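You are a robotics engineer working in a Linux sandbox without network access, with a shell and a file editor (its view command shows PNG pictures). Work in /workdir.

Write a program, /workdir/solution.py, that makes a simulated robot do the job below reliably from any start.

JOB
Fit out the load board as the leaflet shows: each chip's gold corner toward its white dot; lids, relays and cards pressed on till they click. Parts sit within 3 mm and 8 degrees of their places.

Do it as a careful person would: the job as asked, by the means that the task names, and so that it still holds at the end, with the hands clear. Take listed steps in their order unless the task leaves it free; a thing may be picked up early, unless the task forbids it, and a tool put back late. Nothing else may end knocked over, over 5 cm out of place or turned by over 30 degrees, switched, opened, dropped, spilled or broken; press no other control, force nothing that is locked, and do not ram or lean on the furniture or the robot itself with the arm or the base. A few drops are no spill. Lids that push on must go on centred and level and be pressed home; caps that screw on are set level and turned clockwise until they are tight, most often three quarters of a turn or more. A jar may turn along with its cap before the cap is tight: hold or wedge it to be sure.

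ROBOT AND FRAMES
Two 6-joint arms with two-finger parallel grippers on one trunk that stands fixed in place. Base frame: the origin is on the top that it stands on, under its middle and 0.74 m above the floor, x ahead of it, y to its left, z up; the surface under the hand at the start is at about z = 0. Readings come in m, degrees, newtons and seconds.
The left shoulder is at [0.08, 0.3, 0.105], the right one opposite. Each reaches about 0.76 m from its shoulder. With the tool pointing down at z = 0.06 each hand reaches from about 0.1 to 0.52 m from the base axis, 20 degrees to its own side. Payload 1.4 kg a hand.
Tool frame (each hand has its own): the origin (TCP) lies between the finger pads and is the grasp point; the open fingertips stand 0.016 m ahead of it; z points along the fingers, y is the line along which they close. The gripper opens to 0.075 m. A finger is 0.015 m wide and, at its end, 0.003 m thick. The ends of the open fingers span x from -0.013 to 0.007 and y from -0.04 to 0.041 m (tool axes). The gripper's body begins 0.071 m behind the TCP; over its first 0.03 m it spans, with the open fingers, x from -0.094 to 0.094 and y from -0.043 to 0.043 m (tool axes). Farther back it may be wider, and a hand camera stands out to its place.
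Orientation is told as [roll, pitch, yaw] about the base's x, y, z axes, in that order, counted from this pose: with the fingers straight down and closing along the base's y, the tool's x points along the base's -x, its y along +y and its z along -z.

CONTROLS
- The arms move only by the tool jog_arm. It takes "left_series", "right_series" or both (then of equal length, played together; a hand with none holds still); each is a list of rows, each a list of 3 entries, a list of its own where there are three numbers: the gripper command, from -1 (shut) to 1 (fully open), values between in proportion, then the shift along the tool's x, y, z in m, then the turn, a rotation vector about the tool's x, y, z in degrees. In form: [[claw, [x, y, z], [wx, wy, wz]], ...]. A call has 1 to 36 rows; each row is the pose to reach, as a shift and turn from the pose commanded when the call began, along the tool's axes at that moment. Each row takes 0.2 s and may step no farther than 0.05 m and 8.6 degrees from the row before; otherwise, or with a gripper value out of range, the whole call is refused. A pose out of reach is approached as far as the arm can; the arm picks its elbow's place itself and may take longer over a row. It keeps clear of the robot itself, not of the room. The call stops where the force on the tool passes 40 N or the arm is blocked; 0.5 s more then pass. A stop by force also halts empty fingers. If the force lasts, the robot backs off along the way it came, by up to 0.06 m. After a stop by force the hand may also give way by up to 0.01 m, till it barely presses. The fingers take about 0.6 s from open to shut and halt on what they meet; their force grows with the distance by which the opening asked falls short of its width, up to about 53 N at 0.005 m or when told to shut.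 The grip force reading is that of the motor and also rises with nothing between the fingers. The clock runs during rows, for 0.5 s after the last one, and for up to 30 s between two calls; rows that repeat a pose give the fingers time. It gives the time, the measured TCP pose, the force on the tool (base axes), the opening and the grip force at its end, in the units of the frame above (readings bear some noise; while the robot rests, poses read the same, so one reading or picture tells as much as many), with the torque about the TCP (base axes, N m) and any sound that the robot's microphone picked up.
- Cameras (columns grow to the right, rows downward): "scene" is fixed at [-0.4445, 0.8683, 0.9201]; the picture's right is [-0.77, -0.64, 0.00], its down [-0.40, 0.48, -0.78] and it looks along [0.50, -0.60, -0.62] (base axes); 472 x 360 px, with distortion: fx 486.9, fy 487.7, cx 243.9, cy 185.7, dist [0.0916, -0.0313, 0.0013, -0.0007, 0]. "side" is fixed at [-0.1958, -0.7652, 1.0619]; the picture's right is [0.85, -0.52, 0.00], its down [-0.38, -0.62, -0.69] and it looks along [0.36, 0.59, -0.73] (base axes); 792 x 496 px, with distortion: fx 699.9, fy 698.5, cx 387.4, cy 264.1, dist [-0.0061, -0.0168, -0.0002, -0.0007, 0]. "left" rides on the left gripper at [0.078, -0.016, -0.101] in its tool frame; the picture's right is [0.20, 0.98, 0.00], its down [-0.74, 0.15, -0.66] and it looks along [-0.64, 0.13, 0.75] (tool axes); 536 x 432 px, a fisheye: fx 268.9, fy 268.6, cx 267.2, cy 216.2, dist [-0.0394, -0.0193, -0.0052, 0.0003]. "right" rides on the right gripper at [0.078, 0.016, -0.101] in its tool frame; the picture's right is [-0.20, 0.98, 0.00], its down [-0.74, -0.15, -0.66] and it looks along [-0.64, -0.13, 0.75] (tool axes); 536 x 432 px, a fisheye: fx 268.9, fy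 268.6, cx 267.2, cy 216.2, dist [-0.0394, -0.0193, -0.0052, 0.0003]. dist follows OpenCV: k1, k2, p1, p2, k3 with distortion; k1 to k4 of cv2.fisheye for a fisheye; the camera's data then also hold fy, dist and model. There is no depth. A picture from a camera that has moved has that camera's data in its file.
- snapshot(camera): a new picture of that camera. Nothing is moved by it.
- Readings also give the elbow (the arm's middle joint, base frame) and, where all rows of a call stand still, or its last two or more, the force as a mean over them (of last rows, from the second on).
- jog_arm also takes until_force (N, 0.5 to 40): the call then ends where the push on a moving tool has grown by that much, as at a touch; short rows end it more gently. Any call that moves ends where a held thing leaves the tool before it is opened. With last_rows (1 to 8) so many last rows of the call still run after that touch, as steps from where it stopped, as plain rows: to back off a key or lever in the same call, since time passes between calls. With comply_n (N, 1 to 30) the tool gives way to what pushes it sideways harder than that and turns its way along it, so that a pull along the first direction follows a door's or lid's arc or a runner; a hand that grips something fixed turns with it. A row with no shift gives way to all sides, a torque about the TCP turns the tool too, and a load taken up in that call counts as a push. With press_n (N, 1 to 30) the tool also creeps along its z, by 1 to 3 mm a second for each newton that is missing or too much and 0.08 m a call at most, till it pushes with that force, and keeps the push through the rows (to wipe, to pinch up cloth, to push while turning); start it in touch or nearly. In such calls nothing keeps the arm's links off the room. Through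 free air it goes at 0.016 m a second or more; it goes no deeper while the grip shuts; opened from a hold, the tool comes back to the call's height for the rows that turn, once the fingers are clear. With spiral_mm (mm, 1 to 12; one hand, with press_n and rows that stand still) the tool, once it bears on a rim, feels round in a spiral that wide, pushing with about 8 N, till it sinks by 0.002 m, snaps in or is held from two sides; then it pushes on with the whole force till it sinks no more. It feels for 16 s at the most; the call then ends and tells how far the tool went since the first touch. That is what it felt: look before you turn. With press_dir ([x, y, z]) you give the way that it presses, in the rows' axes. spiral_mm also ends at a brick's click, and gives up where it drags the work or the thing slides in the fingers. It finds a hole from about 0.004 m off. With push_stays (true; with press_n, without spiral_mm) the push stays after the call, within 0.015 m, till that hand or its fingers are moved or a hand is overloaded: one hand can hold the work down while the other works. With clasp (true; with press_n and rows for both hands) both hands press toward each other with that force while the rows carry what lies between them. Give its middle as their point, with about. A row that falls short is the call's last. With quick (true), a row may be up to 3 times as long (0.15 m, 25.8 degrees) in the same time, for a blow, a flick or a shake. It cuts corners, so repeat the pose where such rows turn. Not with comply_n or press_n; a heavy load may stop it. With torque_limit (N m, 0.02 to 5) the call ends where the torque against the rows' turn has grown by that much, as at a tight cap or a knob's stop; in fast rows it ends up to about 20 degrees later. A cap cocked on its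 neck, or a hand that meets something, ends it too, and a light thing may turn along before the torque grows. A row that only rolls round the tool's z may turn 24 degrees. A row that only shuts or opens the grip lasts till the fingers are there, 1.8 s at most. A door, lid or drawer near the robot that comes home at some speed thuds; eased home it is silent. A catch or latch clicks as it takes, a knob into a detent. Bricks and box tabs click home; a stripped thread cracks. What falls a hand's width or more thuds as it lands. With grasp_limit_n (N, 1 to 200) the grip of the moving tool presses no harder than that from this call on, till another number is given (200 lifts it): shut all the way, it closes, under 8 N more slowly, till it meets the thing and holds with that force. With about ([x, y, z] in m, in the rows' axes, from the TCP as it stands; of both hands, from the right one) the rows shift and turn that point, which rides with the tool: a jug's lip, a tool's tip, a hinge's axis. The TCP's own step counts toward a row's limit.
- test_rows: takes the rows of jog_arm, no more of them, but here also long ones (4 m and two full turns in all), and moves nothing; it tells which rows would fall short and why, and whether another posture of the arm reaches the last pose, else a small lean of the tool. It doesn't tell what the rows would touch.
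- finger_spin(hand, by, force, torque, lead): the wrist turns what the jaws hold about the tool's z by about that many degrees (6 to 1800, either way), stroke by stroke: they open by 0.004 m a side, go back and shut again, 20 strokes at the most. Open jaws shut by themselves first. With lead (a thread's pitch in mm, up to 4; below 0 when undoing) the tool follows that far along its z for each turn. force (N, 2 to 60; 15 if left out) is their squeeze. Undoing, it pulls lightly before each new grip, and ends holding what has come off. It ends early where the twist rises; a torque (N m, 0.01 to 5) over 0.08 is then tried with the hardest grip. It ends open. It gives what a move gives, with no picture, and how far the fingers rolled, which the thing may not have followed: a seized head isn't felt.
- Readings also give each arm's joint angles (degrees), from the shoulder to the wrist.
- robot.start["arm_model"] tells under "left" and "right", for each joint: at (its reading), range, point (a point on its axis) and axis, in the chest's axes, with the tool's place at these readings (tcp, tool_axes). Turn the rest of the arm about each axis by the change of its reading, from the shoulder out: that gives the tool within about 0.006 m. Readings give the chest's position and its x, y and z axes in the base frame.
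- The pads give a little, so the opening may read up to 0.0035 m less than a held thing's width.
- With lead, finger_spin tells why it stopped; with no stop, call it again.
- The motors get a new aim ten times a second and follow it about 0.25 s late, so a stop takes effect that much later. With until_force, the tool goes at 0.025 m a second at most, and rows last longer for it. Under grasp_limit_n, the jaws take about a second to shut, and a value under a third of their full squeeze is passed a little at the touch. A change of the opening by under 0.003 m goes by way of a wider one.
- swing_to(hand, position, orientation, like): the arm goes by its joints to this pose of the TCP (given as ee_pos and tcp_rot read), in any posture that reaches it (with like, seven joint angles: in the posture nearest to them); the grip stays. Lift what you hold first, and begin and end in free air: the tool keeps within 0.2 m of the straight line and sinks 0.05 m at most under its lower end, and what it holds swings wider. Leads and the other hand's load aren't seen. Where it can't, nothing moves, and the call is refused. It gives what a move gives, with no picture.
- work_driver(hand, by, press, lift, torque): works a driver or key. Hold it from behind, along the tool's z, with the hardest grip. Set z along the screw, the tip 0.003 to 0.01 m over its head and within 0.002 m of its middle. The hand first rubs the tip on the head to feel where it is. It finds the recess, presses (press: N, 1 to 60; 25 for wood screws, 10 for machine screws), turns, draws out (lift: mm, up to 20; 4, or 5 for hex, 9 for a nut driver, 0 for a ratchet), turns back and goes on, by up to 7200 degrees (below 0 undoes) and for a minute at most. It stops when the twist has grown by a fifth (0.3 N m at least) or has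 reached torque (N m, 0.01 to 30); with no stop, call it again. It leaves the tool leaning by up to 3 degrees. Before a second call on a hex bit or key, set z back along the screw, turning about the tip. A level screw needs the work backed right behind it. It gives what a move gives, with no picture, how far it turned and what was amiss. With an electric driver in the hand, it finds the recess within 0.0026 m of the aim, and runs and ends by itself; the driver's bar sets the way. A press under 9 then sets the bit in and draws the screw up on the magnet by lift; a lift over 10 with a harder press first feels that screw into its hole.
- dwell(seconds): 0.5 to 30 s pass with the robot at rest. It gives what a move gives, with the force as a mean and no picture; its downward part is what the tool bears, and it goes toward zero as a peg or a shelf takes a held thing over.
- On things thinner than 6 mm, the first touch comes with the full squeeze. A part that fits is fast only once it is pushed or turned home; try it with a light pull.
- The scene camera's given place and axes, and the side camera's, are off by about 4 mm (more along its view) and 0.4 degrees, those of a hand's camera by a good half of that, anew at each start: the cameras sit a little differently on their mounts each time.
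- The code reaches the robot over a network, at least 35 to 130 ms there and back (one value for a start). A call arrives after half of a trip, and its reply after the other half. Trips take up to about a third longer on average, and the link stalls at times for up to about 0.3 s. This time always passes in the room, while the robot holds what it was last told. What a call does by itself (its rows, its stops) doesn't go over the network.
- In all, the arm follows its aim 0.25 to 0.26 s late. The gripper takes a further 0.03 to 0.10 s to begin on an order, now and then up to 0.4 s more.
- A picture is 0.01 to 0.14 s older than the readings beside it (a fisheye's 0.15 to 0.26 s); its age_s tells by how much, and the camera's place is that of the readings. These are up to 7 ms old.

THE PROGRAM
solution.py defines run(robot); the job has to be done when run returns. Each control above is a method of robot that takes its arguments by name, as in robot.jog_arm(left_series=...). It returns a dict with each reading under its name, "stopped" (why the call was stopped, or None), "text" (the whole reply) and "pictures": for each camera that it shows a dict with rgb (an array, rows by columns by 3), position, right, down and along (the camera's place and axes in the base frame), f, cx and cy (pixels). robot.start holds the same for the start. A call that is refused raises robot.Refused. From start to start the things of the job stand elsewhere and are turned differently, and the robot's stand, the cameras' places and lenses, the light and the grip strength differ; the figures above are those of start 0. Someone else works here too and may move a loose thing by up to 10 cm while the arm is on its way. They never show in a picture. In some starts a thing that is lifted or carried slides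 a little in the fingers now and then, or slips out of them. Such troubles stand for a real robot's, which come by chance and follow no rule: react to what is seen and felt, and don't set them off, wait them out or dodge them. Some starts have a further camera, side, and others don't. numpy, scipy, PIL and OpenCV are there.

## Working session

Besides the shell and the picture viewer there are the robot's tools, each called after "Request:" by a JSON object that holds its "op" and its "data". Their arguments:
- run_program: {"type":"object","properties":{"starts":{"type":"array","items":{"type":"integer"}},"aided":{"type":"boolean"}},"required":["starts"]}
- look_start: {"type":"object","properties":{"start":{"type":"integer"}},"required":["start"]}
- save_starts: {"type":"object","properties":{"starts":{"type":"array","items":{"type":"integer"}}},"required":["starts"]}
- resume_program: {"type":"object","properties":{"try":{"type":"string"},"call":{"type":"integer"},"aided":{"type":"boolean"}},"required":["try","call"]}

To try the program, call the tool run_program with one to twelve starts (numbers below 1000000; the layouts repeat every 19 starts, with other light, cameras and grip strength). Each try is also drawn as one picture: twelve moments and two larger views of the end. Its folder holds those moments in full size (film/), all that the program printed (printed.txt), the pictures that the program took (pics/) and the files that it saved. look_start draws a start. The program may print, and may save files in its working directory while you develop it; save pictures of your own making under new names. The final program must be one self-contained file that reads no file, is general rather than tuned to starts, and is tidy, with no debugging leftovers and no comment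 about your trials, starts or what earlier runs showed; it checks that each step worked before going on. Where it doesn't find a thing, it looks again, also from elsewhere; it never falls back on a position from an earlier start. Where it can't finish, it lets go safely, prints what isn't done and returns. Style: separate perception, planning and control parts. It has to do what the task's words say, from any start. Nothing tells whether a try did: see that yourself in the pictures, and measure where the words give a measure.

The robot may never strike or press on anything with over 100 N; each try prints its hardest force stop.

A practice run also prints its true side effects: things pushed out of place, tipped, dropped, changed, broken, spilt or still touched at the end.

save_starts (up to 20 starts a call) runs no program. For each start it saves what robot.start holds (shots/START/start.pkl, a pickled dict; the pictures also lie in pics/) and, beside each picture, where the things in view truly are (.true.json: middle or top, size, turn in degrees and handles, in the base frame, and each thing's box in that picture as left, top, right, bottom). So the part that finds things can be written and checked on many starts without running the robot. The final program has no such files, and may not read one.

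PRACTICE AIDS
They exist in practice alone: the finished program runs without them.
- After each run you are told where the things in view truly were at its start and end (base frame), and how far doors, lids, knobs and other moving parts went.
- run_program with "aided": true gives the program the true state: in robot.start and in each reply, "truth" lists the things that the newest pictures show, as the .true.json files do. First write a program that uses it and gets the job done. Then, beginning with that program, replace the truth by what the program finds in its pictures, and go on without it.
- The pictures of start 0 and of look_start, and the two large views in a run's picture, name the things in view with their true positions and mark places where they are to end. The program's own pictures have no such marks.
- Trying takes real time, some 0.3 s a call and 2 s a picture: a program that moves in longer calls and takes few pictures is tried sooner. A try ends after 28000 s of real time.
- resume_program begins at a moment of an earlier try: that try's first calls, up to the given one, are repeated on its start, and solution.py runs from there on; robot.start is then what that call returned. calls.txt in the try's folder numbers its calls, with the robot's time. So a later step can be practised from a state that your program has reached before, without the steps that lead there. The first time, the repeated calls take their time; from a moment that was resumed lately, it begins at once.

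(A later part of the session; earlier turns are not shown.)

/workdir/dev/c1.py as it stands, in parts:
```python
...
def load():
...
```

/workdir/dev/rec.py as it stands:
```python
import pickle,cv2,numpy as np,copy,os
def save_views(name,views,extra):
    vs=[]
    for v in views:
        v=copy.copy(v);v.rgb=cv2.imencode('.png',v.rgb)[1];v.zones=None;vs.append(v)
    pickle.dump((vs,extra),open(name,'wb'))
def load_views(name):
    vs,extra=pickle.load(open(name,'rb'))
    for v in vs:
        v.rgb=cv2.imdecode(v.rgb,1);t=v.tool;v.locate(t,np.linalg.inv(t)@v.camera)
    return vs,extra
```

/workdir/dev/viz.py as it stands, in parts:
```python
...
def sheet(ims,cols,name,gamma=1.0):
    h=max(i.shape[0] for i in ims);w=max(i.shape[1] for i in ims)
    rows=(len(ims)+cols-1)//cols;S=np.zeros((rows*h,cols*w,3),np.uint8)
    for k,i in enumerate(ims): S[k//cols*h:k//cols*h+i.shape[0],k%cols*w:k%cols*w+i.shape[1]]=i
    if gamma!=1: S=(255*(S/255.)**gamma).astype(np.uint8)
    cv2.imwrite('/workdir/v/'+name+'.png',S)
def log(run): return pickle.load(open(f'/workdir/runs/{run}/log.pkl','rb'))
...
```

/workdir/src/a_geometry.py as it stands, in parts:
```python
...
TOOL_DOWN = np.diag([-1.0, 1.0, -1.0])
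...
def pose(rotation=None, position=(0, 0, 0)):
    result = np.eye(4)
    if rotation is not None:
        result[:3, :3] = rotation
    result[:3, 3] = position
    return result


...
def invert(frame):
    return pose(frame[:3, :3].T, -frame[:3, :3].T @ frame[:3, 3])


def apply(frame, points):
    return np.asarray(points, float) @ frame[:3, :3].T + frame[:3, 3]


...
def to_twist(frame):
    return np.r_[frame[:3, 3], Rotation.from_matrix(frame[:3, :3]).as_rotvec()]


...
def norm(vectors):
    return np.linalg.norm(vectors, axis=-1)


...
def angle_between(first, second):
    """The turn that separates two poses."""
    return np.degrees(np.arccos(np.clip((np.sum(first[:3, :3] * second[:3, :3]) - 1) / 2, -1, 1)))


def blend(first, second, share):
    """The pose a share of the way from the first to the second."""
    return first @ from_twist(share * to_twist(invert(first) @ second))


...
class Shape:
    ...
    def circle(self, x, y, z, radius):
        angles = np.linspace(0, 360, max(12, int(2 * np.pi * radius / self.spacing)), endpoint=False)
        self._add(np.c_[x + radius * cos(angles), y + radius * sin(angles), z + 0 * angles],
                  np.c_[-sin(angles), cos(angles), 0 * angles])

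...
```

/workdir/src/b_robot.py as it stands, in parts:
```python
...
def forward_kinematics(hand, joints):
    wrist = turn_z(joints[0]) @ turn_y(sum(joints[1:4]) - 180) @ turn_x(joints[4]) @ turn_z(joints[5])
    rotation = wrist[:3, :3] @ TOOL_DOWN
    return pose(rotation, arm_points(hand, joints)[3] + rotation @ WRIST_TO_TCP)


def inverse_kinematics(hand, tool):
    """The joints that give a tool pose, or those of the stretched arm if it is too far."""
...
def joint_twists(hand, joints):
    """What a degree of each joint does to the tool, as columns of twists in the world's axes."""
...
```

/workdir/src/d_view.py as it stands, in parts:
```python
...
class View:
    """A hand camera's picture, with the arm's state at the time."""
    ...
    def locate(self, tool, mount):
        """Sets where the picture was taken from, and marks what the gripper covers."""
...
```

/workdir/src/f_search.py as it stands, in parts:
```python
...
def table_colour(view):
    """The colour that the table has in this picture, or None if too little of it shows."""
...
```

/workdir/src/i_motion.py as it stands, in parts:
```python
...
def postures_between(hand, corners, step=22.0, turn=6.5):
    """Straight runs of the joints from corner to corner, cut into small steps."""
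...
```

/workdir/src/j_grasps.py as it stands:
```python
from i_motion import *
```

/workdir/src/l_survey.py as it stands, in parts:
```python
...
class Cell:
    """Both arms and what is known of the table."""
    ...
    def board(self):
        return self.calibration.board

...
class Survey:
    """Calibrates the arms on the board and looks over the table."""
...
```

Request:
{"op": "run_program", "data": {"starts": [0,3], "aided": true}}

```text
start 0: the program ran to its end; ended at 229 s after 109 calls; force stops 0; side effects: none; picture: runs/009_start0/film.png
truly, at the start (base frame, m): contact block middle [0.338, 0.319, 0.009], turned 77.0 degrees; chip nest middle [0.203, 0.335, 0.007], turned 176.0 degrees; set-up chip middle [0.297, -0.158, 0.025], turned -90.0 degrees; heat sink middle [0.4, 0.066, 0.014], turned -156.0 degrees; contact block middle [0.415, 0.371, 0.009], turned -126.0 degrees; chip nest middle [0.301, 0.426, 0.007], turned -47.0 degrees; set-up chip middle [0.297, -0.206, 0.025], turned 0.0 degrees; heat sink middle [0.48, -0.26, 0.014], turned 57.0 degrees; socket lid middle [0.533, 0.397, 0.005], turned 100.0 degrees; socket lid middle [0.421, 0.16, 0.005], turned 45.0 degrees; orange relay middle [0.397, 0.003, 0.015], turned 2.0 degrees; white relay middle [0.444, -0.178, 0.015], turned 2.0 degrees; orange relay middle [0.137, -0.187, 0.015], turned -104.0 degrees; orange relay middle [0.566, -0.146, 0.015], turned -38.0 degrees; red plug-in card middle [0.153, -0.292, 0.004], turned 37.0 degrees; yellow plug-in card middle [0.176, 0.098, 0.004], turned -149.0 degrees
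truly, at the end (base frame, m): contact block middle [0.338, 0.319, 0.009], turned 77.0 degrees; chip nest middle [0.203, 0.335, 0.007], turned 176.0 degrees; set-up chip middle [0.297, -0.158, 0.025], turned -90.0 degrees; heat sink middle [0.4, 0.066, 0.014], turned -156.0 degrees; contact block middle [0.415, 0.371, 0.009], turned -126.0 degrees; chip nest middle [0.301, 0.426, 0.007], turned -47.0 degrees; set-up chip middle [0.297, -0.206, 0.025], turned 0.0 degrees; heat sink middle [0.48, -0.26, 0.014], turned 57.0 degrees; socket lid middle [0.533, 0.397, 0.005], turned 100.0 degrees; socket lid middle [0.421, 0.16, 0.005], turned 45.0 degrees; orange relay middle [0.397, 0.003, 0.015], turned 2.0 degrees; white relay middle [0.444, -0.178, 0.015], turned 2.0 degrees; orange relay middle [0.137, -0.187, 0.015], turned -104.0 degrees; orange relay middle [0.566, -0.146, 0.015], turned -38.0 degrees; red plug-in card middle [0.153, -0.292, 0.004], turned 37.0 degrees; yellow plug-in card middle [0.176, 0.098, 0.004], turned -149.0 degrees

start 3: the program ran to its end; ended at 228 s after 109 calls; force stops 0; side effects: none; picture: runs/009_start3/film.png
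truly, at the start (base frame, m): contact block middle [0.192, 0.487, 0.009], turned -69.0 degrees; chip nest middle [0.416, 0.241, 0.007], turned 147.0 degrees; set-up chip middle [0.297, -0.058, 0.025], turned -90.0 degrees; heat sink middle [0.097, -0.078, 0.014], turned 127.0 degrees; contact block middle [0.431, 0.43, 0.009], turned -41.0 degrees; chip nest middle [0.379, 0.523, 0.007], turned -56.0 degrees; set-up chip middle [0.297, -0.106, 0.025], turned 0.0 degrees; heat sink middle [0.09, 0.008, 0.014], turned 147.0 degrees; socket lid middle [0.416, 0.087, 0.005], turned -59.0 degrees; socket lid middle [0.341, 0.423, 0.005], turned -45.0 degrees; orange relay middle [0.169, 0.103, 0.015], turned -71.0 degrees; white relay middle [0.077, 0.111, 0.015], turned 155.0 degrees; orange relay middle [0.448, 0.025, 0.015], turned -13.0 degrees; orange relay middle [0.22, -0.196, 0.015], turned -171.0 degrees; red plug-in card middle [0.489, -0.104, 0.004], turned -50.0 degrees; yellow plug-in card middle [0.499, -0.235, 0.004], turned -137.0 degrees
truly, at the end (base frame, m): contact block middle [0.192, 0.487, 0.009], turned -69.0 degrees; chip nest middle [0.416, 0.241, 0.007], turned 147.0 degrees; set-up chip middle [0.297, -0.058, 0.025], turned -90.0 degrees; heat sink middle [0.097, -0.078, 0.014], turned 127.0 degrees; contact block middle [0.431, 0.43, 0.009], turned -41.0 degrees; chip nest middle [0.379, 0.523, 0.007], turned -56.0 degrees; set-up chip middle [0.297, -0.106, 0.025], turned 0.0 degrees; heat sink middle [0.09, 0.008, 0.014], turned 147.0 degrees; socket lid middle [0.416, 0.087, 0.005], turned -59.0 degrees; socket lid middle [0.341, 0.423, 0.005], turned -45.0 degrees; orange relay middle [0.169, 0.103, 0.015], turned -71.0 degrees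; white relay middle [0.077, 0.111, 0.015], turned 155.0 degrees; orange relay middle [0.448, 0.025, 0.015], turned -13.0 degrees; orange relay middle [0.22, -0.196, 0.015], turned -171.0 degrees; red plug-in card middle [0.489, -0.104, 0.004], turned -50.0 degrees; yellow plug-in card middle [0.499, -0.235, 0.004], turned -137.0 degrees
```

```bash
cd /workdir; python -c "import matplotlib; print(matplotlib.__version__)"; cat > dev/plot.py <<'E'
import cv2,numpy as np
COL=[(255,0,0),(0,0,255),(0,150,0),(200,0,200),(0,150,200),(0,0,0)]
def panel(series,w=420,h=300,title='',dots=True):
    im=np.full((h,w,3),255,np.uint8);X=np.concatenate([s[0] for s in series]);Y=np.concatenate([s[1] for s in series])
    x0,x1,y0,y1=X.min(),X.max()+1e-9,Y.min(),Y.max()+1e-9
    f=lambda x,y:np.c_[40+(x-x0)/(x1-x0)*(w-50),h-20-(y-y0)/(y1-y0)*(h-40)].round().astype(np.int32)
    if y0<0<y1: cv2.polylines(im,[f(np.array([x0,x1]),np.zeros(2))],False,(200,200,200))
    for k,(x,y) in enumerate(series):
        p=f(np.array(x),np.array(y));cv2.polylines(im,[p],False,COL[k%6],1,cv2.LINE_AA)
        if dots:
            for q in p: cv2.circle(im,tuple(map(int,q)),2,COL[k%6],-1)
    for t,p in(('%.2f'%y1,(0,24)),('%.2f'%y0,(0,h-20)),('%.1f'%x0,(40,h-4)),('%.1f'%x1,(w-40,h-4)),(title,(100,12))): cv2.putText(im,t,p,0,.4,(0,0,0))
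    return im
E
cd dev; python - <<'E'
import pickle,numpy as np,sys
sys.path.insert(0,'../src')
from b_robot import *
from plot import *;from viz import sheet
np.set_printoptions(precision=2,suppress=True,linewidth=170)
ims=[];Ls=[pickle.load(open(f'../runs/009_start{s}/log.pkl','rb')) for s in(0,3)]
for j in range(6):
    ims.append(panel([(np.array([l[1][j] for l in L if l[0]=='ramp']),np.array([l[1][j]-l[2][j] for l in L if l[0]=='ramp'])) for L in Ls],title='j%d'%(j+1)))
sheet(ims,3,'ramp')
for L in Ls:
    for t in('d8','d14'):
        e=np.array([l[1]-l[2] for l in L if l[0]==t]);print(t,e.mean(0),e.std(0))
        p=np.array([forward_kinematics('left',l[1])[:3,3]-forward_kinematics('left',l[2])[:3,3] for l in L if l[0]==t]);print('  ',p.mean(0),p.std(0))
    R=[l for l in L if l[0]=='ramp'];tau=[]
    for l in R:
        J=joint_twists('left',l[2])*180/np.pi;p=forward_kinematics('left',l[2])[:3,3]
        Jt=np.r_[(J[:3]+np.cross(J[3:].T,p).T)/1000,J[3:]];tau.append(Jt.T@l[3])
    tau=np.array(tau);e=np.array([l[2]-l[1] for l in R])
    for j in range(6):
        k=np.polyfit(np.radians(e[:,j]),tau[:,j],1);print(j,k,np.std(tau[:,j]-np.polyval(k,np.radians(e[:,j]))))
E
```

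```text
d8 [-0.05 -0.1  -0.05  0.02  0.01  0.04] [0.12 0.09 0.24 0.14 0.07 0.17]
   [ 0.02 -0.26  0.64] [0.78 0.61 0.82]
d14 [-0.06 -0.13 -0.01  0.03 -0.03  0.1 ] [0.11 0.17 0.22 0.08 0.06 0.15]
   [-0.26 -0.37  0.63] [0.68 0.73 0.67]
0 [26.22 -0.03] 0.1601614891538101
1 [-20.17   0.1 ] 0.17211526490744264
2 [99.43  0.  ] 0.4740382411231868
3 [121.24   0.1 ] 0.3634201934078162
4 [16.68  0.03] 0.0881350549831743
5 [-2.52 -0.  ] 0.03682314660025407
d8 [-0.06 -0.11  0.03 -0.07  0.06  0.08] [0.14 0.11 0.19 0.12 0.06 0.19]
   [ 0.07 -0.21  0.3 ] [0.63 0.82 0.42]
d14 [-0.08 -0.09  0.02 -0.05  0.06  0.21] [0.1  0.15 0.19 0.1  0.08 0.16]
   [-0.02 -0.41  0.27] [0.69 0.59 0.55]
0 [31.11  0.03] 0.14545278188445837
1 [-14.25   0.1 ] 0.14879238974680573
2 [87.19  0.05] 0.5564516083726085
3 [101.57   0.02] 0.3777960403762409
4 [18.63  0.05] 0.09325813018008293
5 [-5.41 -0.01] 0.0363453228922631Traceback (most recent call last):
  File "<string>", line 1, in <module>
    import matplotlib; print(matplotlib.__version__)
    ^^^^^^^^^^^^^^^^^
ModuleNotFoundError: No module named 'matplotlib'
```

View /workdir/v/ramp.png

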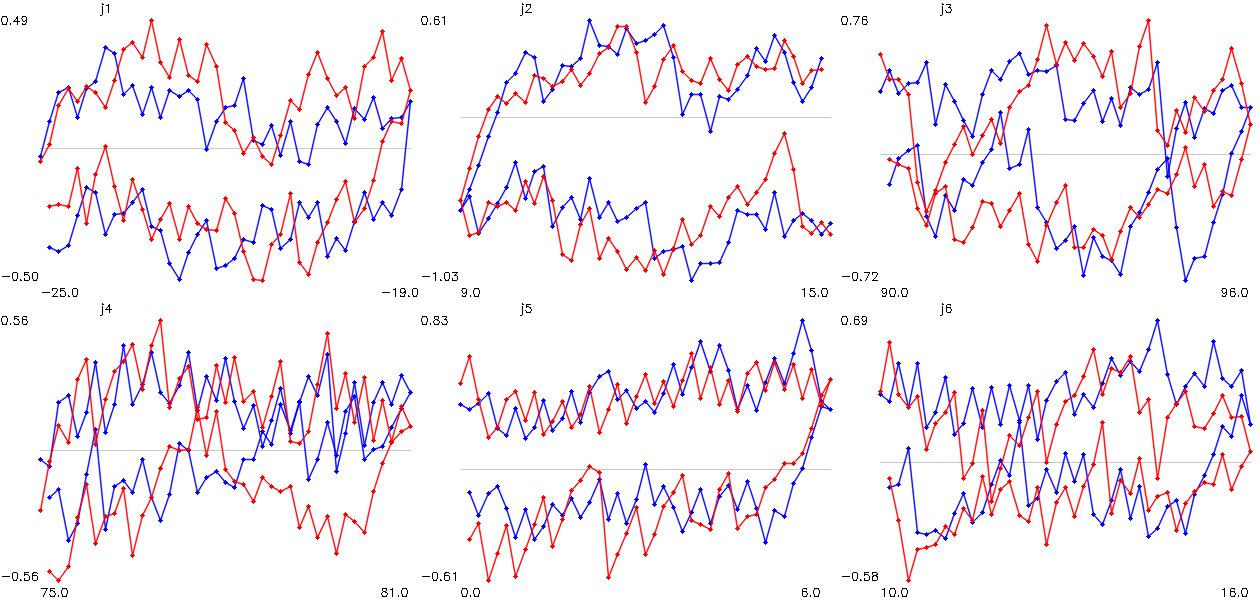

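```bash
cd /workdir/dev; python - <<'E'
import pickle,numpy as np,sys
sys.path.insert(0,'../src')
from b_robot import *
np.set_printoptions(precision=2,suppress=True,linewidth=170)
L=pickle.load(open('../runs/008_start0/log.pkl','rb'))
q=[l for l in L if l[0]=='press'][-1][2]
for z in(-15,-18,-21):
    c=inverse_kinematics('left',pose(TOOL_DOWN,(400,540,z)))
    J=joint_twists('left',q)*180/np.pi;p=apply(forward_kinematics('left',q),(0,0,16));Jv=(J[:3]+np.cross(J[3:].T,p).T)/1000
    print('lag',q-c,'tau',Jv.T@[4,1.5,17],'K',Jv.T@[4,1.5,17]/np.radians(q-c))
    print('F for K', np.linalg.lstsq(Jv.T,np.array([80,80,80,10,10,10])*np.radians(q-c),rcond=None)[:2])
E
cat > f2.py <<'E'
import os;os.environ['OMP_NUM_THREADS']='1'
import sys,time,glob;sys.path[:0]=['/workdir/src']
from l_survey import *
from rec import *
from viz import sheet
np.set_printoptions(precision=2,suppress=True,linewidth=170)
def load(s):
    return load_views(sorted(glob.glob(f'/workdir/runs/*_start{s}/survey.pkl'))[-1])
if __name__=='__main__':
    vs,ex=load(int(sys.argv[1]))
    sheet([cv2.resize(v.rgb[:330,:,::-1],None,fx=.6,fy=.6) for v in vs],4,'sv',.8)
    print(ex['cal'].errors)
E
python f2.py 0
```

```text
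lag [-0.23 -3.11 -1.91  3.07  0.68  0.23] tau [-0.45 -7.22 -4.99 -0.59  0.28 -0.09] K [115.06 133.08 149.75 -11.02  23.33 -21.35]
F for K (array([ 0.36, -0.71, 11.24]), array([0.1]))
lag [-0.23 -3.3  -2.27  3.62  0.68  0.23] tau [-0.45 -7.22 -4.99 -0.59  0.28 -0.09] K [115.06 125.19 126.16  -9.33  23.33 -21.35]
F for K (array([ 0.69, -0.5 , 12.11]), array([0.37]))
lag [-0.23 -3.51 -2.62  4.17  0.68  0.23] tau [-0.45 -7.22 -4.99 -0.59  0.28 -0.09] K [115.06 117.96 109.42  -8.11  23.33 -21.35]
F for K (array([ 1.  , -0.31, 13.  ]), array([0.76]))
{'left': array([ 1.17, -1.96,  0.08, -0.25, -0.19, -0.24,  0.02, -0.01,  0.72,  1.64, -1.2 , -5.35,  0.36,  0.35,  0.49, -0.61, -0.1 ,  4.99, -1.62,  0.78, -0.2 , -0.69,  0.  ]), 'right': array([ 0.78,  0.58, -1.4 ,  0.1 ,  0.04,  0.07,  0.28,  0.18,  0.33,  0.51, -1.9 , -0.5 ,  0.33,  0.18,  0.44, -0.65, -0.1 , -4.99,  1.62,  0.98,  0.1 , -0.82,  0.  ])}
```

View /workdir/v/sv.png

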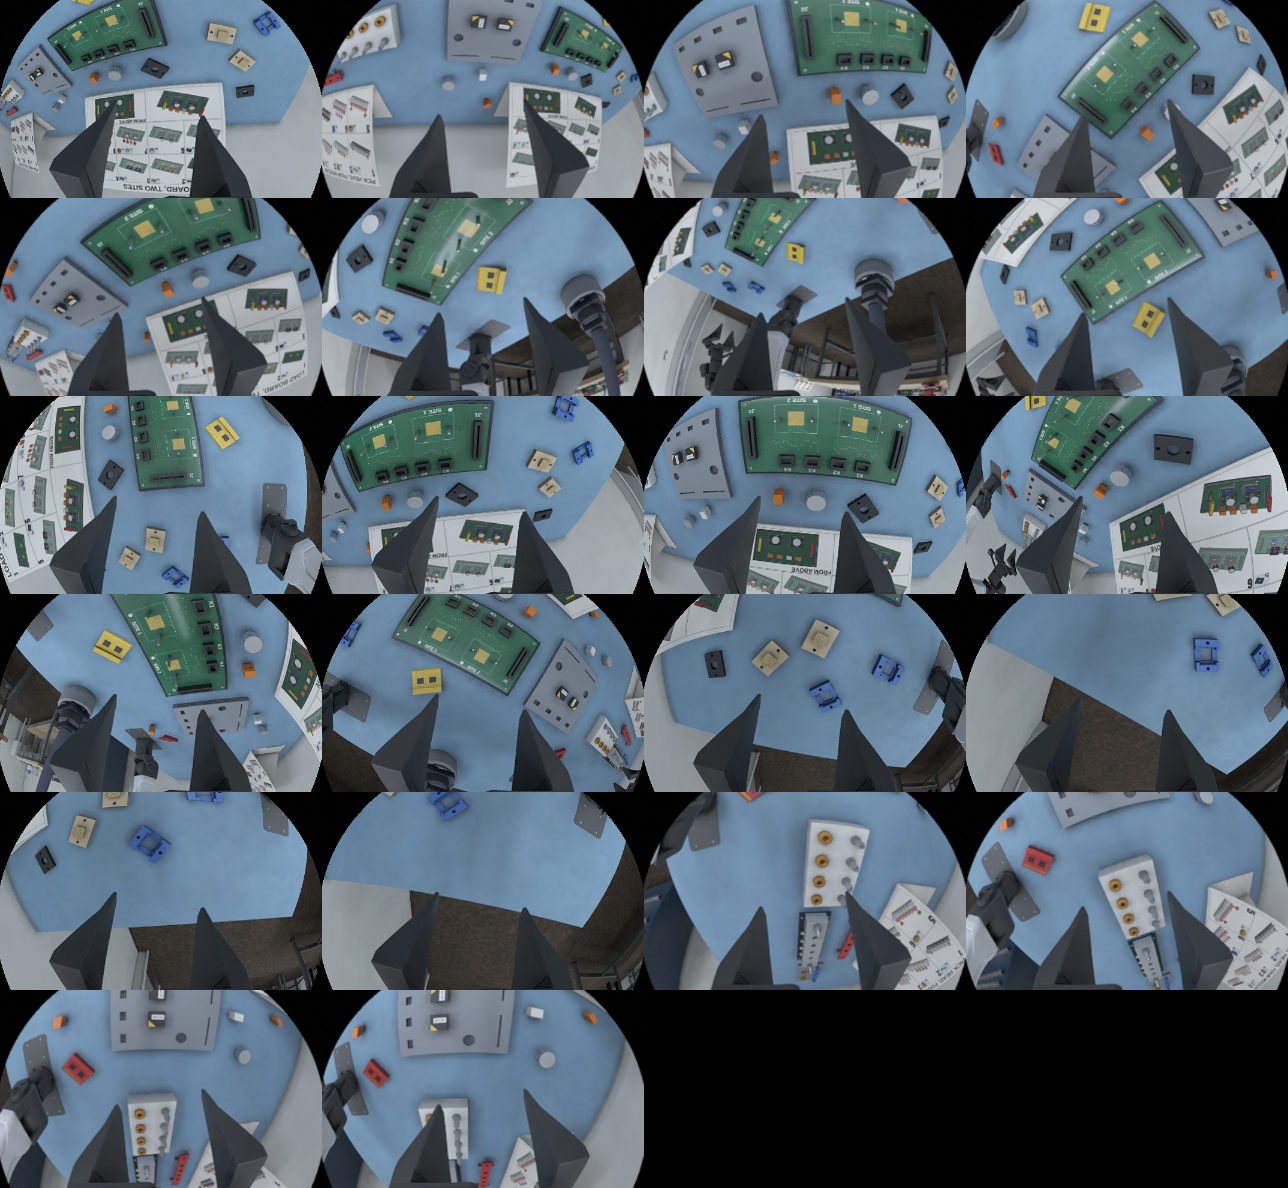

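```bash
cd /workdir; cat > src/k_arm.py <<'E'
from j_grasps import *


# ======================================================================================================================
# Control: one arm
# ======================================================================================================================

JOINT_STIFFNESS = np.array([80, 80, 80, 10, 10, 10]) * 1000 * np.radians(1) ** 2
JOINT_FRICTION = np.array([0.2, 0.5, 0.38, 0.22, 0.32, 0.34])
JOINT_PLAY = np.array([0.1, 0, 0, 0, 0, 0])


class Stopped(Exception):
    """A move ended early."""


def read_tool(reply, hand):
    rotation = Rotation.from_euler("xyz", reply[hand + "_tcp_rot"], degrees=True).as_matrix() @ TOOL_DOWN
    return pose(rotation, 1000 * np.array(reply[hand + "_ee_pos"]))


def read_mount(reply, hand):
    picture = reply["pictures"][hand]
    axes = Rotation.from_matrix(np.array([picture["right"], picture["down"], picture["along"]]).T).as_matrix()
    return invert(read_tool(reply, hand)) @ pose(axes, 1000 * np.array(picture["position"]))


class Lag:
    """By how much each joint trails its command, either way. What is learnt of it holds only close by."""

    def __init__(self):
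        self.extra = {1: np.zeros(6), -1: np.zeros(6)}

    def expected(self, directions, moves):
        extra = np.where(directions > 0, self.extra[1], self.extra[-1])
        return JOINT_FRICTION * directions + extra * np.exp(-abs(moves) / 2)

    def learn(self, lags, directions, moves):
        for way, extra in self.extra.items():
            extra *= np.exp(-abs(moves) / 2)
            extra += 0.7 * (directions == way) * (np.clip(lags - way * JOINT_FRICTION, -0.6, 0.6) - extra)


class Arm:
    """Moves one arm to true poses, making up for its errors and its friction."""

    def __init__(self, robot, hand, calibration):
        self.robot, self.hand, self.calibration = robot, hand, calibration
        self.reply, self.lag = robot.start, Lag()
        self.readings = inverse_kinematics(hand, read_tool(robot.start, hand))
        self.command, self.swing_side = None, 0.0
        self.opening_asked, self.table_colour, self.sounds = FULL_OPENING, TABLE_RGB, ""

    @property
    def tool(self):
        return self.calibration.tool(self.hand, self.readings, self.swing_side)

    @property
    def joints(self):
        """The readings, with the first joint's play taken out."""
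        return self.readings - JOINT_PLAY * self.swing_side

    @property
    def opening(self):
        return 1000 * self.reply[self.hand + "_width"]

    def _take(self, reply):
        readings = inverse_kinematics(self.hand, read_tool(reply, self.hand))
        self.swing_side = np.clip(self.swing_side + (readings[0] - self.readings[0]) / JOINT_PLAY[0], -1, 1)
        self.reply, self.readings = reply, readings
        self.sounds += reply["text"]

    def rest(self):
        """Commands the pose that the arm has, so that the command is known and the arm pushes on nothing."""
        tool = forward_kinematics(self.hand, self.readings)
        orientation = Rotation.from_matrix(tool[:3, :3] @ TOOL_DOWN).as_euler("xyz", degrees=True)
        self.command = self.readings.copy()
        self._take(self.robot.swing_to(hand=self.hand, position=(tool[:3, 3] / 1000).tolist(),
                                       orientation=orientation.tolist()))

    def send(self, commands, **options):
        """Plays joint commands as rows."""
        if self.command is None:
            self.rest()
        commands = [posture for pair in zip([self.command] + commands, commands)
                    for posture in postures_between(self.hand, pair, 46, 8.2)]
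        claw = float(np.clip(2 * self.opening_asked / FULL_OPENING - 1, -1, 1))
        for first in range(0, len(commands), 36):
            back = invert(forward_kinematics(self.hand, self.command))
            twists = [to_twist(back @ forward_kinematics(self.hand, joints)) for joints in commands[first:first + 36]]
            rows = [[claw, (twist[:3] / 1000).tolist(), np.degrees(twist[3:]).tolist()] for twist in twists]
            self._take(self.robot.jog_arm(**{self.hand + "_series": rows}, **options))
            self.command = commands[first:first + 36][-1]
            if self.reply["stopped"]:
                self.command = None
                raise Stopped(self.reply["stopped"])

    def follow(self, way, free=True, **options):
        """Takes the joints through a list of postures, leading each by the lag to be expected."""
        if self.command is None:
            self.rest()
        start, previous, command = self.readings, self.joints, self.command
        commands, directions = [], np.zeros(6)
        for joints in way:
            moving = abs(joints - previous) > 0.04
            directions = np.where(moving, np.sign(joints - previous), directions)
            previous = np.where(moving, joints, previous)
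            ahead = joints + JOINT_PLAY * directions + self.lag.expected(directions, joints - start)
            command = np.where(directions != 0, ahead, np.clip(command, joints - JOINT_FRICTION, joints + JOINT_FRICTION))
            commands.append(command)
        self.send(commands + [command], **options)
        self.lag.learn(self.command - self.readings, directions * free, self.readings - start)

    def straight(self, *tools, step=12.0, **options):
        """Moves the tool in straight lines through true poses."""
        way = []
        for start, end in zip((self.tool, *tools), tools):
            count = int(max(norm(end[:3, 3] - start[:3, 3]) / step, angle_between(start, end) / 5)) + 1
            way += [self.calibration.joints(self.hand, blend(start, end, share)) for share in np.linspace(0, 1, count + 1)[1:]]
        self.follow([np.clip(joints, JOINT_LOW - 1, JOINT_HIGH + 1) for joints in way], **options)

    def settle(self, tool, tolerance, tries=2):
        """Corrects what is left of an error after a move."""
        for _ in range(tries):
            if norm(self.tool[:3, 3] - tool[:3, 3]) > tolerance:
                self.straight(tool)

    def set_opening(self, opening, **options):
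        self.opening_asked = opening
        if self.command is None:
            self.rest()
        self.send([self.command] * 2, **options)

    def look(self):
        picture = self.robot.snapshot(camera=self.hand)["pictures"][self.hand]
        view = self.calibration.locate(View(picture, self.hand, self.readings, self.swing_side, self.opening))
        colour = table_colour(view)
        view.table_colour = self.table_colour = self.table_colour if colour is None else colour
        return view
E
cat > solution.py <<'E'
import os;os.environ['OMP_NUM_THREADS']=os.environ['OPENBLAS_NUM_THREADS']='1'
import sys,time,resource;sys.path[:0]=['/workdir/src','/workdir/dev']
from l_survey import *
from rec import *
np.set_printoptions(precision=2,suppress=True,linewidth=170)
def run(robot):
    t=time.time();cell=Cell(robot);s=Survey(cell);E=[]
    f=Arm.follow
    def follow(self,way,**k):
        f(self,way,**k);E.append(self.joints-way[-1])
    Arm.follow=follow
    try: s.run()
    finally:
        save_views('survey.pkl',s.views,dict(cal=cell.calibration))
    print(len(s.views),dict(Counter(x.hand for x in cell.calibration.sightings)),cell.board[:3,3],round(time.time()-t),round(time.process_time()),np.std(E,0),resource.getrusage(0).ru_maxrss//1024)
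E
free -m
```

```text
               total        used        free      shared  buff/cache   available
Mem:            3987         203        3878          13          57        3784
Swap:              0           0           0
```

Request:
{"op": "run_program", "data": {"starts": [1,2,3,4,5,6,8,9,10], "aided": true}}

```text
start 1: the program ran to its end; ended at 119 s after 54 calls; force stops 0; side effects: none; picture: runs/010_start1/film.png
truly, at the start (base frame, m): contact block middle [0.285, 0.311, 0.009], turned 99.0 degrees; chip nest middle [0.142, 0.125, 0.007], turned -151.0 degrees; set-up chip middle [0.297, -0.258, 0.025], turned -90.0 degrees; heat sink middle [0.392, -0.121, 0.014], turned -3.0 degrees; contact block middle [0.187, 0.321, 0.009], turned 45.0 degrees; chip nest middle [0.39, 0.371, 0.007], turned 82.0 degrees; set-up chip middle [0.297, -0.306, 0.025], turned 0.0 degrees; heat sink middle [0.161, -0.345, 0.014], turned 141.0 degrees; socket lid middle [0.412, 0.022, 0.005], turned -71.0 degrees; socket lid middle [0.305, 0.207, 0.005], turned 162.0 degrees; orange relay middle [0.538, -0.315, 0.015], turned 60.0 degrees; white relay middle [0.181, -0.27, 0.015], turned -87.0 degrees; orange relay middle [0.089, -0.112, 0.015], turned -18.0 degrees; orange relay middle [0.262, -0.403, 0.015], turned 134.0 degrees; red plug-in card middle [0.352, -0.412, 0.004], turned -17.0 degrees; yellow plug-in card middle [0.149, -0.114, 0.004], turned 75.0 degrees
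truly, at the end (base frame, m): contact block middle [0.285, 0.311, 0.009], turned 99.0 degrees; chip nest middle [0.142, 0.125, 0.007], turned -151.0 degrees; set-up chip middle [0.297, -0.258, 0.025], turned -90.0 degrees; heat sink middle [0.392, -0.121, 0.014], turned -3.0 degrees; contact block middle [0.187, 0.321, 0.009], turned 45.0 degrees; chip nest middle [0.39, 0.371, 0.007], turned 82.0 degrees; set-up chip middle [0.297, -0.306, 0.025], turned 0.0 degrees; heat sink middle [0.161, -0.345, 0.014], turned 141.0 degrees; socket lid middle [0.412, 0.022, 0.005], turned -71.0 degrees; socket lid middle [0.305, 0.207, 0.005], turned 162.0 degrees; orange relay middle [0.538, -0.315, 0.015], turned 60.0 degrees; white relay middle [0.181, -0.27, 0.015], turned -87.0 degrees; orange relay middle [0.089, -0.112, 0.015], turned -18.0 degrees; orange relay middle [0.262, -0.403, 0.015], turned 134.0 degrees; red plug-in card middle [0.352, -0.412, 0.004], turned -17.0 degrees; yellow plug-in card middle [0.149, -0.114, 0.004], turned 75.0 degrees
23 {'right': 6, 'left': 6} [292.21 -24.4   14.3 ] 148 25 [0.24 0.32 0.25 0.22 0.21 0.28] 134

start 2: the program ran to its end; ended at 120 s after 52 calls; force stops 0; side effects: none; picture: runs/010_start2/film.png
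truly, at the start (base frame, m): contact block middle [0.376, 0.215, 0.009], turned 88.0 degrees; chip nest middle [0.286, 0.107, 0.007], turned -81.0 degrees; set-up chip middle [0.297, -0.358, 0.025], turned -90.0 degrees; heat sink middle [0.408, -0.216, 0.014], turned 46.0 degrees; contact block middle [0.112, 0.086, 0.009], turned -172.0 degrees; chip nest middle [0.09, 0.16, 0.007], turned -1.0 degrees; set-up chip middle [0.297, -0.406, 0.025], turned 0.0 degrees; heat sink middle [0.144, -0.279, 0.014], turned 103.0 degrees; socket lid middle [0.363, 0.111, 0.005], turned 107.0 degrees; socket lid middle [0.455, 0.195, 0.005], turned 34.0 degrees; orange relay middle [0.195, -0.469, 0.015], turned 56.0 degrees; white relay middle [0.427, -0.112, 0.015], turned -79.0 degrees; orange relay middle [0.085, -0.091, 0.015], turned 113.0 degrees; orange relay middle [0.175, -0.211, 0.015], turned 3.0 degrees; red plug-in card middle [0.547, -0.48, 0.004], turned 72.0 degrees; yellow plug-in card middle [0.422, -0.016, 0.004], turned 85.0 degrees
truly, at the end (base frame, m): contact block middle [0.376, 0.215, 0.009], turned 88.0 degrees; chip nest middle [0.286, 0.107, 0.007], turned -81.0 degrees; set-up chip middle [0.297, -0.358, 0.025], turned -90.0 degrees; heat sink middle [0.408, -0.216, 0.014], turned 46.0 degrees; contact block middle [0.112, 0.086, 0.009], turned -172.0 degrees; chip nest middle [0.09, 0.16, 0.007], turned -1.0 degrees; set-up chip middle [0.297, -0.406, 0.025], turned 0.0 degrees; heat sink middle [0.144, -0.279, 0.014], turned 103.0 degrees; socket lid middle [0.363, 0.111, 0.005], turned 107.0 degrees; socket lid middle [0.455, 0.195, 0.005], turned 34.0 degrees; orange relay middle [0.195, -0.469, 0.015], turned 56.0 degrees; white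 relay middle [0.427, -0.112, 0.015], turned -79.0 degrees; orange relay middle [0.085, -0.091, 0.015], turned 113.0 degrees; orange relay middle [0.175, -0.211, 0.015], turned 3.0 degrees; red plug-in card middle [0.547, -0.48, 0.004], turned 72.0 degrees; yellow plug-in card middle [0.422, -0.016, 0.004], turned 85.0 degrees
23 {'right': 6, 'left': 6} [ 290.64 -127.76   14.3 ] 153 24 [0.15 0.26 0.32 0.23 0.28 0.28] 134

start 3: the program ran to its end; ended at 117 s after 53 calls; force stops 0; side effects: none; picture: runs/010_start3/film.png
truly, at the start (base frame, m): contact block middle [0.192, 0.487, 0.009], turned -69.0 degrees; chip nest middle [0.416, 0.241, 0.007], turned 147.0 degrees; set-up chip middle [0.297, -0.058, 0.025], turned -90.0 degrees; heat sink middle [0.097, -0.078, 0.014], turned 127.0 degrees; contact block middle [0.431, 0.43, 0.009], turned -41.0 degrees; chip nest middle [0.379, 0.523, 0.007], turned -56.0 degrees; set-up chip middle [0.297, -0.106, 0.025], turned 0.0 degrees; heat sink middle [0.09, 0.008, 0.014], turned 147.0 degrees; socket lid middle [0.416, 0.087, 0.005], turned -59.0 degrees; socket lid middle [0.341, 0.423, 0.005], turned -45.0 degrees; orange relay middle [0.169, 0.103, 0.015], turned -71.0 degrees; white relay middle [0.077, 0.111, 0.015], turned 155.0 degrees; orange relay middle [0.448, 0.025, 0.015], turned -13.0 degrees; orange relay middle [0.22, -0.196, 0.015], turned -171.0 degrees; red plug-in card middle [0.489, -0.104, 0.004], turned -50.0 degrees; yellow plug-in card middle [0.499, -0.235, 0.004], turned -137.0 degrees
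truly, at the end (base frame, m): contact block middle [0.192, 0.487, 0.009], turned -69.0 degrees; chip nest middle [0.416, 0.241, 0.007], turned 147.0 degrees; set-up chip middle [0.297, -0.058, 0.025], turned -90.0 degrees; heat sink middle [0.097, -0.078, 0.014], turned 127.0 degrees; contact block middle [0.431, 0.43, 0.009], turned -41.0 degrees; chip nest middle [0.379, 0.523, 0.007], turned -56.0 degrees; set-up chip middle [0.297, -0.106, 0.025], turned 0.0 degrees; heat sink middle [0.09, 0.008, 0.014], turned 147.0 degrees; socket lid middle [0.416, 0.087, 0.005], turned -59.0 degrees; socket lid middle [0.341, 0.423, 0.005], turned -45.0 degrees; orange relay middle [0.169, 0.103, 0.015], turned -71.0 degrees; white relay middle [0.077, 0.111, 0.015], turned 155.0 degrees; orange relay middle [0.448, 0.025, 0.015], turned -13.0 degrees; orange relay middle [0.22, -0.196, 0.015], turned -171.0 degrees; red plug-in card middle [0.489, -0.104, 0.004], turned -50.0 degrees; yellow plug-in card middle [0.499, -0.235, 0.004], turned -137.0 degrees
23 {'right': 6, 'left': 6} [281.7  178.01  14.3 ] 152 22 [0.18 0.34 0.32 0.27 0.24 0.29] 134

start 4: the program ran to its end; ended at 115 s after 49 calls; force stops 0; side effects: none; picture: runs/010_start4/film.png
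truly, at the start (base frame, m): contact block middle [0.318, 0.576, 0.009], turned 15.0 degrees; chip nest middle [0.431, 0.678, 0.007], turned -105.0 degrees; set-up chip middle [0.297, 0.142, 0.025], turned -90.0 degrees; heat sink middle [0.167, 0.495, 0.014], turned -83.0 degrees; contact block middle [0.212, 0.755, 0.009], turned -62.0 degrees; chip nest middle [0.325, 0.771, 0.007], turned -95.0 degrees; set-up chip middle [0.297, 0.094, 0.025], turned 0.0 degrees; heat sink middle [0.533, 0.119, 0.014], turned -48.0 degrees; socket lid middle [0.426, 0.768, 0.005], turned 41.0 degrees; socket lid middle [0.108, 0.597, 0.005], turned -86.0 degrees; orange relay middle [0.414, 0.417, 0.015], turned 79.0 degrees; white relay middle [0.131, 0.112, 0.015], turned 115.0 degrees; orange relay middle [0.188, 0.034, 0.011], turned 73.0 degrees; orange relay middle [0.084, 0.144, 0.015], turned 24.0 degrees; red plug-in card middle [0.431, -0.017, 0.004], turned -115.0 degrees; yellow plug-in card middle [0.292, -0.012, 0.004], turned 114.0 degrees
truly, at the end (base frame, m): contact block middle [0.318, 0.576, 0.009], turned 15.0 degrees; chip nest middle [0.431, 0.678, 0.007], turned -105.0 degrees; set-up chip middle [0.297, 0.142, 0.025], turned -90.0 degrees; heat sink middle [0.167, 0.495, 0.014], turned -83.0 degrees; contact block middle [0.212, 0.755, 0.009], turned -62.0 degrees; chip nest middle [0.325, 0.771, 0.007], turned -95.0 degrees; set-up chip middle [0.297, 0.094, 0.025], turned 0.0 degrees; heat sink middle [0.533, 0.119, 0.014], turned -48.0 degrees; socket lid middle [0.426, 0.768, 0.005], turned 41.0 degrees; socket lid middle [0.108, 0.597, 0.005], turned -86.0 degrees; orange relay middle [0.414, 0.417, 0.015], turned 79.0 degrees; white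 relay middle [0.131, 0.112, 0.015], turned 115.0 degrees; orange relay middle [0.188, 0.034, 0.011], turned 73.0 degrees; orange relay middle [0.084, 0.144, 0.015], turned 24.0 degrees; red plug-in card middle [0.431, -0.017, 0.004], turned -115.0 degrees; yellow plug-in card middle [0.292, -0.012, 0.004], turned 114.0 degrees
21 {'left': 6} [280.81 380.64  14.3 ] 139 24 [0.1  0.28 0.41 0.26 0.26 0.24] 131

start 5: the program ran to its end; ended at 121 s after 51 calls; force stops 0; side effects: none; picture: runs/010_start5/film.png
truly, at the start (base frame, m): contact block middle [0.431, 0.436, 0.009], turned -83.0 degrees; chip nest middle [0.254, 0.499, 0.007], turned -118.0 degrees; set-up chip middle [0.276, 0.052, 0.025], turned -98.0 degrees; heat sink middle [0.362, -0.123, 0.014], turned -86.0 degrees; contact block middle [0.309, 0.664, 0.009], turned -138.0 degrees; chip nest middle [0.26, 0.582, 0.007], turned -25.0 degrees; set-up chip middle [0.269, 0.004, 0.025], turned -8.0 degrees; heat sink middle [0.468, 0.014, 0.014], turned -120.0 degrees; socket lid middle [0.058, 0.431, 0.005], turned 121.0 degrees; socket lid middle [0.473, 0.621, 0.005], turned 37.0 degrees; orange relay middle [0.166, 0.234, 0.015], turned -179.0 degrees; white relay middle [0.14, 0.289, 0.015], turned 111.0 degrees; orange relay middle [0.092, -0.056, 0.015], turned -89.0 degrees; orange relay middle [0.472, -0.083, 0.015], turned 157.0 degrees; red plug-in card middle [0.173, 0.012, 0.011], turned -8.0 degrees; yellow plug-in card middle [0.413, 0.273, 0.004], turned -32.0 degrees
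truly, at the end (base frame, m): contact block middle [0.431, 0.436, 0.009], turned -83.0 degrees; chip nest middle [0.254, 0.499, 0.007], turned -118.0 degrees; set-up chip middle [0.276, 0.052, 0.025], turned -98.0 degrees; heat sink middle [0.362, -0.123, 0.014], turned -86.0 degrees; contact block middle [0.309, 0.664, 0.009], turned -138.0 degrees; chip nest middle [0.26, 0.582, 0.007], turned -25.0 degrees; set-up chip middle [0.269, 0.004, 0.025], turned -8.0 degrees; heat sink middle [0.468, 0.014, 0.014], turned -120.0 degrees; socket lid middle [0.058, 0.431, 0.005], turned 121.0 degrees; socket lid middle [0.473, 0.621, 0.005], turned 37.0 degrees; orange relay middle [0.166, 0.234, 0.015], turned -179.0 degrees; white relay middle [0.14, 0.289, 0.015], turned 111.0 degrees; orange relay middle [0.092, -0.056, 0.015], turned -89.0 degrees; orange relay middle [0.472, -0.083, 0.015], turned 157.0 degrees; red plug-in card middle [0.173, 0.012, 0.011], turned -8.0 degrees; yellow plug-in card middle [0.413, 0.273, 0.004], turned -32.0 degrees
22 {'right': 6, 'left': 6} [295.71 278.31  14.3 ] 152 22 [0.12 0.27 0.36 0.37 0.27 0.35] 133

start 6: the program ran to its end; ended at 111 s after 51 calls; force stops 0; side effects: none; picture: runs/010_start6/film.png
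truly, at the start (base frame, m): contact block middle [0.406, 0.23, 0.009], turned -176.0 degrees; chip nest middle [0.163, 0.339, 0.007], turned 125.0 degrees; set-up chip middle [0.297, -0.058, 0.025], turned -90.0 degrees; heat sink middle [0.114, -0.104, 0.014], turned -53.0 degrees; contact block middle [0.172, 0.499, 0.009], turned -177.0 degrees; chip nest middle [0.43, 0.317, 0.007], turned 16.0 degrees; set-up chip middle [0.297, -0.106, 0.025], turned 0.0 degrees; heat sink middle [0.179, -0.1, 0.014], turned -47.0 degrees; socket lid middle [0.261, 0.455, 0.005], turned 120.0 degrees; socket lid middle [0.257, 0.565, 0.005], turned 163.0 degrees; orange relay middle [0.274, -0.207, 0.015], turned 109.0 degrees; white relay middle [0.175, 0.206, 0.015], turned 108.0 degrees; orange relay middle [0.168, 0.133, 0.015], turned -172.0 degrees; orange relay middle [0.57, -0.004, 0.015], turned 139.0 degrees; red plug-in card middle [0.445, 0.143, 0.004], turned -93.0 degrees; yellow plug-in card middle [0.427, -0.095, 0.011], turned -176.0 degrees
truly, at the end (base frame, m): contact block middle [0.406, 0.23, 0.009], turned -176.0 degrees; chip nest middle [0.163, 0.339, 0.007], turned 125.0 degrees; set-up chip middle [0.297, -0.058, 0.025], turned -90.0 degrees; heat sink middle [0.114, -0.104, 0.014], turned -53.0 degrees; contact block middle [0.172, 0.499, 0.009], turned -177.0 degrees; chip nest middle [0.43, 0.317, 0.007], turned 16.0 degrees; set-up chip middle [0.297, -0.106, 0.025], turned 0.0 degrees; heat sink middle [0.179, -0.1, 0.014], turned -47.0 degrees; socket lid middle [0.261, 0.455, 0.005], turned 120.0 degrees; socket lid middle [0.257, 0.565, 0.005], turned 163.0 degrees; orange relay middle [0.274, -0.207, 0.015], turned 109.0 degrees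; white relay middle [0.175, 0.206, 0.015], turned 108.0 degrees; orange relay middle [0.168, 0.133, 0.015], turned -172.0 degrees; orange relay middle [0.57, -0.004, 0.015], turned 139.0 degrees; red plug-in card middle [0.445, 0.143, 0.004], turned -93.0 degrees; yellow plug-in card middle [0.427, -0.095, 0.011], turned -176.0 degrees
22 {'left': 5} [278.61 176.68  14.3 ] 135 24 [0.16 0.37 0.45 0.39 0.31 0.31] 133

start 8: the program ran to its end; ended at 110 s after 49 calls; force stops 0; side effects: none; picture: runs/010_start8/film.png
truly, at the start (base frame, m): contact block middle [0.067, 0.144, 0.009], turned -144.0 degrees; chip nest middle [0.352, 0.153, 0.007], turned 66.0 degrees; set-up chip middle [0.297, -0.358, 0.025], turned -90.0 degrees; heat sink middle [0.379, 0.051, 0.014], turned 111.0 degrees; contact block middle [0.268, 0.221, 0.009], turned -56.0 degrees; chip nest middle [0.135, 0.057, 0.007], turned 154.0 degrees; set-up chip middle [0.297, -0.406, 0.025], turned 0.0 degrees; heat sink middle [0.184, -0.223, 0.014], turned 149.0 degrees; socket lid middle [0.255, 0.064, 0.005], turned 118.0 degrees; socket lid middle [0.498, 0.12, 0.005], turned 131.0 degrees; orange relay middle [0.162, -0.508, 0.015], turned 148.0 degrees; white relay middle [0.432, -0.097, 0.015], turned -31.0 degrees; orange relay middle [0.415, -0.222, 0.015], turned 73.0 degrees; red plug-in card middle [0.466, -0.501, 0.004], turned 6.0 degrees; yellow plug-in card middle [0.371, -0.512, 0.004], turned -105.0 degrees; parts holder middle [0.317, -0.38, 0.011], turned -90.0 degrees
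truly, at the end (base frame, m): contact block middle [0.067, 0.144, 0.009], turned -144.0 degrees; chip nest middle [0.352, 0.153, 0.007], turned 66.0 degrees; set-up chip middle [0.297, -0.358, 0.025], turned -90.0 degrees; heat sink middle [0.379, 0.051, 0.014], turned 111.0 degrees; contact block middle [0.268, 0.221, 0.009], turned -56.0 degrees; chip nest middle [0.135, 0.057, 0.007], turned 154.0 degrees; set-up chip middle [0.297, -0.406, 0.025], turned 0.0 degrees; heat sink middle [0.184, -0.223, 0.014], turned 149.0 degrees; socket lid middle [0.255, 0.064, 0.005], turned 118.0 degrees; socket lid middle [0.498, 0.12, 0.005], turned 131.0 degrees; orange relay middle [0.162, -0.508, 0.015], turned 148.0 degrees; white relay middle [0.432, -0.097, 0.015], turned -31.0 degrees; orange relay middle [0.415, -0.222, 0.015], turned 73.0 degrees; orange relay middle [0.171, -0.281, 0.015], turned -138.0 degrees; red plug-in card middle [0.466, -0.501, 0.004], turned 6.0 degrees; yellow plug-in card middle [0.371, -0.512, 0.004], turned -105.0 degrees
21 {'right': 1, 'left': 6} [ 281.94 -121.15   14.3 ] 144 23 [0.18 0.17 0.25 0.27 0.26 0.33] 132

start 9: the program ran to its end; ended at 116 s after 51 calls; force stops 0; side effects: none; picture: runs/010_start9/film.png
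truly, at the start (base frame, m): contact block middle [0.421, 0.323, 0.009], turned 132.0 degrees; chip nest middle [0.109, 0.422, 0.007], turned -93.0 degrees; set-up chip middle [0.297, -0.058, 0.025], turned -90.0 degrees; heat sink middle [0.13, 0.04, 0.014], turned 93.0 degrees; contact block middle [0.081, 0.531, 0.009], turned 59.0 degrees; chip nest middle [0.419, 0.488, 0.007], turned 156.0 degrees; set-up chip middle [0.297, -0.106, 0.025], turned 0.0 degrees; heat sink middle [0.031, -0.082, 0.014], turned 100.0 degrees; socket lid middle [0.26, 0.476, 0.005], turned 56.0 degrees; socket lid middle [0.434, 0.213, 0.005], turned -103.0 degrees; orange relay middle [0.395, 0.043, 0.015], turned 92.0 degrees; white relay middle [0.43, 0.029, 0.015], turned 67.0 degrees; orange relay middle [0.409, 0.094, 0.015], turned -136.0 degrees; orange relay middle [0.401, -0.189, 0.008], turned 156.0 degrees; red plug-in card middle [0.142, -0.053, 0.004], turned 63.0 degrees; yellow plug-in card middle [0.515, -0.077, 0.004], turned -179.0 degrees
truly, at the end (base frame, m): contact block middle [0.421, 0.323, 0.009], turned 132.0 degrees; chip nest middle [0.109, 0.422, 0.007], turned -93.0 degrees; set-up chip middle [0.297, -0.058, 0.025], turned -90.0 degrees; heat sink middle [0.13, 0.04, 0.014], turned 93.0 degrees; contact block middle [0.081, 0.531, 0.009], turned 59.0 degrees; chip nest middle [0.419, 0.488, 0.007], turned 156.0 degrees; set-up chip middle [0.297, -0.106, 0.025], turned 0.0 degrees; heat sink middle [0.031, -0.082, 0.014], turned 100.0 degrees; socket lid middle [0.26, 0.476, 0.005], turned 56.0 degrees; socket lid middle [0.434, 0.213, 0.005], turned -103.0 degrees; orange relay middle [0.395, 0.043, 0.015], turned 92.0 degrees; white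 relay middle [0.43, 0.029, 0.015], turned 67.0 degrees; orange relay middle [0.409, 0.094, 0.015], turned -136.0 degrees; orange relay middle [0.401, -0.189, 0.008], turned 156.0 degrees; red plug-in card middle [0.142, -0.053, 0.004], turned 63.0 degrees; yellow plug-in card middle [0.515, -0.077, 0.004], turned -179.0 degrees
22 {'right': 6, 'left': 6} [292.51 173.91  14.3 ] 135 24 [0.15 0.27 0.37 0.33 0.24 0.32] 133

start 10: the program ran to its end; ended at 115 s after 52 calls; force stops 0; side effects: none; picture: runs/010_start10/film.png
truly, at the start (base frame, m): contact block middle [0.447, 0.34, 0.009], turned 11.0 degrees; chip nest middle [0.421, 0.094, 0.007], turned -49.0 degrees; set-up chip middle [0.297, -0.058, 0.025], turned -90.0 degrees; heat sink middle [0.148, -0.044, 0.014], turned -138.0 degrees; contact block middle [0.308, 0.49, 0.009], turned -177.0 degrees; chip nest middle [0.328, 0.379, 0.007], turned -31.0 degrees; set-up chip middle [0.297, -0.106, 0.025], turned 0.0 degrees; heat sink middle [0.31, -0.172, 0.014], turned -69.0 degrees; socket lid middle [0.448, 0.199, 0.005], turned -5.0 degrees; socket lid middle [0.21, 0.564, 0.005], turned 7.0 degrees; orange relay middle [0.194, 0.146, 0.015], turned 106.0 degrees; white relay middle [0.442, -0.197, 0.015], turned 0.0 degrees; orange relay middle [0.135, 0.113, 0.015], turned -57.0 degrees; orange relay middle [0.464, -0.121, 0.015], turned -113.0 degrees; red plug-in card middle [0.126, -0.133, 0.004], turned -110.0 degrees; yellow plug-in card middle [0.443, -0.033, 0.004], turned -7.0 degrees
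truly, at the end (base frame, m): contact block middle [0.447, 0.34, 0.009], turned 11.0 degrees; chip nest middle [0.421, 0.094, 0.007], turned -49.0 degrees; set-up chip middle [0.297, -0.058, 0.025], turned -90.0 degrees; heat sink middle [0.148, -0.044, 0.014], turned -138.0 degrees; contact block middle [0.308, 0.49, 0.009], turned -177.0 degrees; chip nest middle [0.328, 0.379, 0.007], turned -31.0 degrees; set-up chip middle [0.297, -0.106, 0.025], turned 0.0 degrees; heat sink middle [0.31, -0.172, 0.014], turned -69.0 degrees; socket lid middle [0.448, 0.199, 0.005], turned -5.0 degrees; socket lid middle [0.21, 0.564, 0.005], turned 7.0 degrees; orange relay middle [0.194, 0.146, 0.015], turned 106.0 degrees; white relay middle [0.442, -0.197, 0.015], turned 0.0 degrees; orange relay middle [0.135, 0.113, 0.015], turned -57.0 degrees; orange relay middle [0.464, -0.121, 0.015], turned -113.0 degrees; red plug-in card middle [0.126, -0.133, 0.004], turned -110.0 degrees; yellow plug-in card middle [0.443, -0.033, 0.004], turned -7.0 degrees
22 {'right': 6, 'left': 6} [294.66 172.41  14.3 ] 148 22 [0.19 0.27 0.4  0.32 0.3  0.26] 132
```

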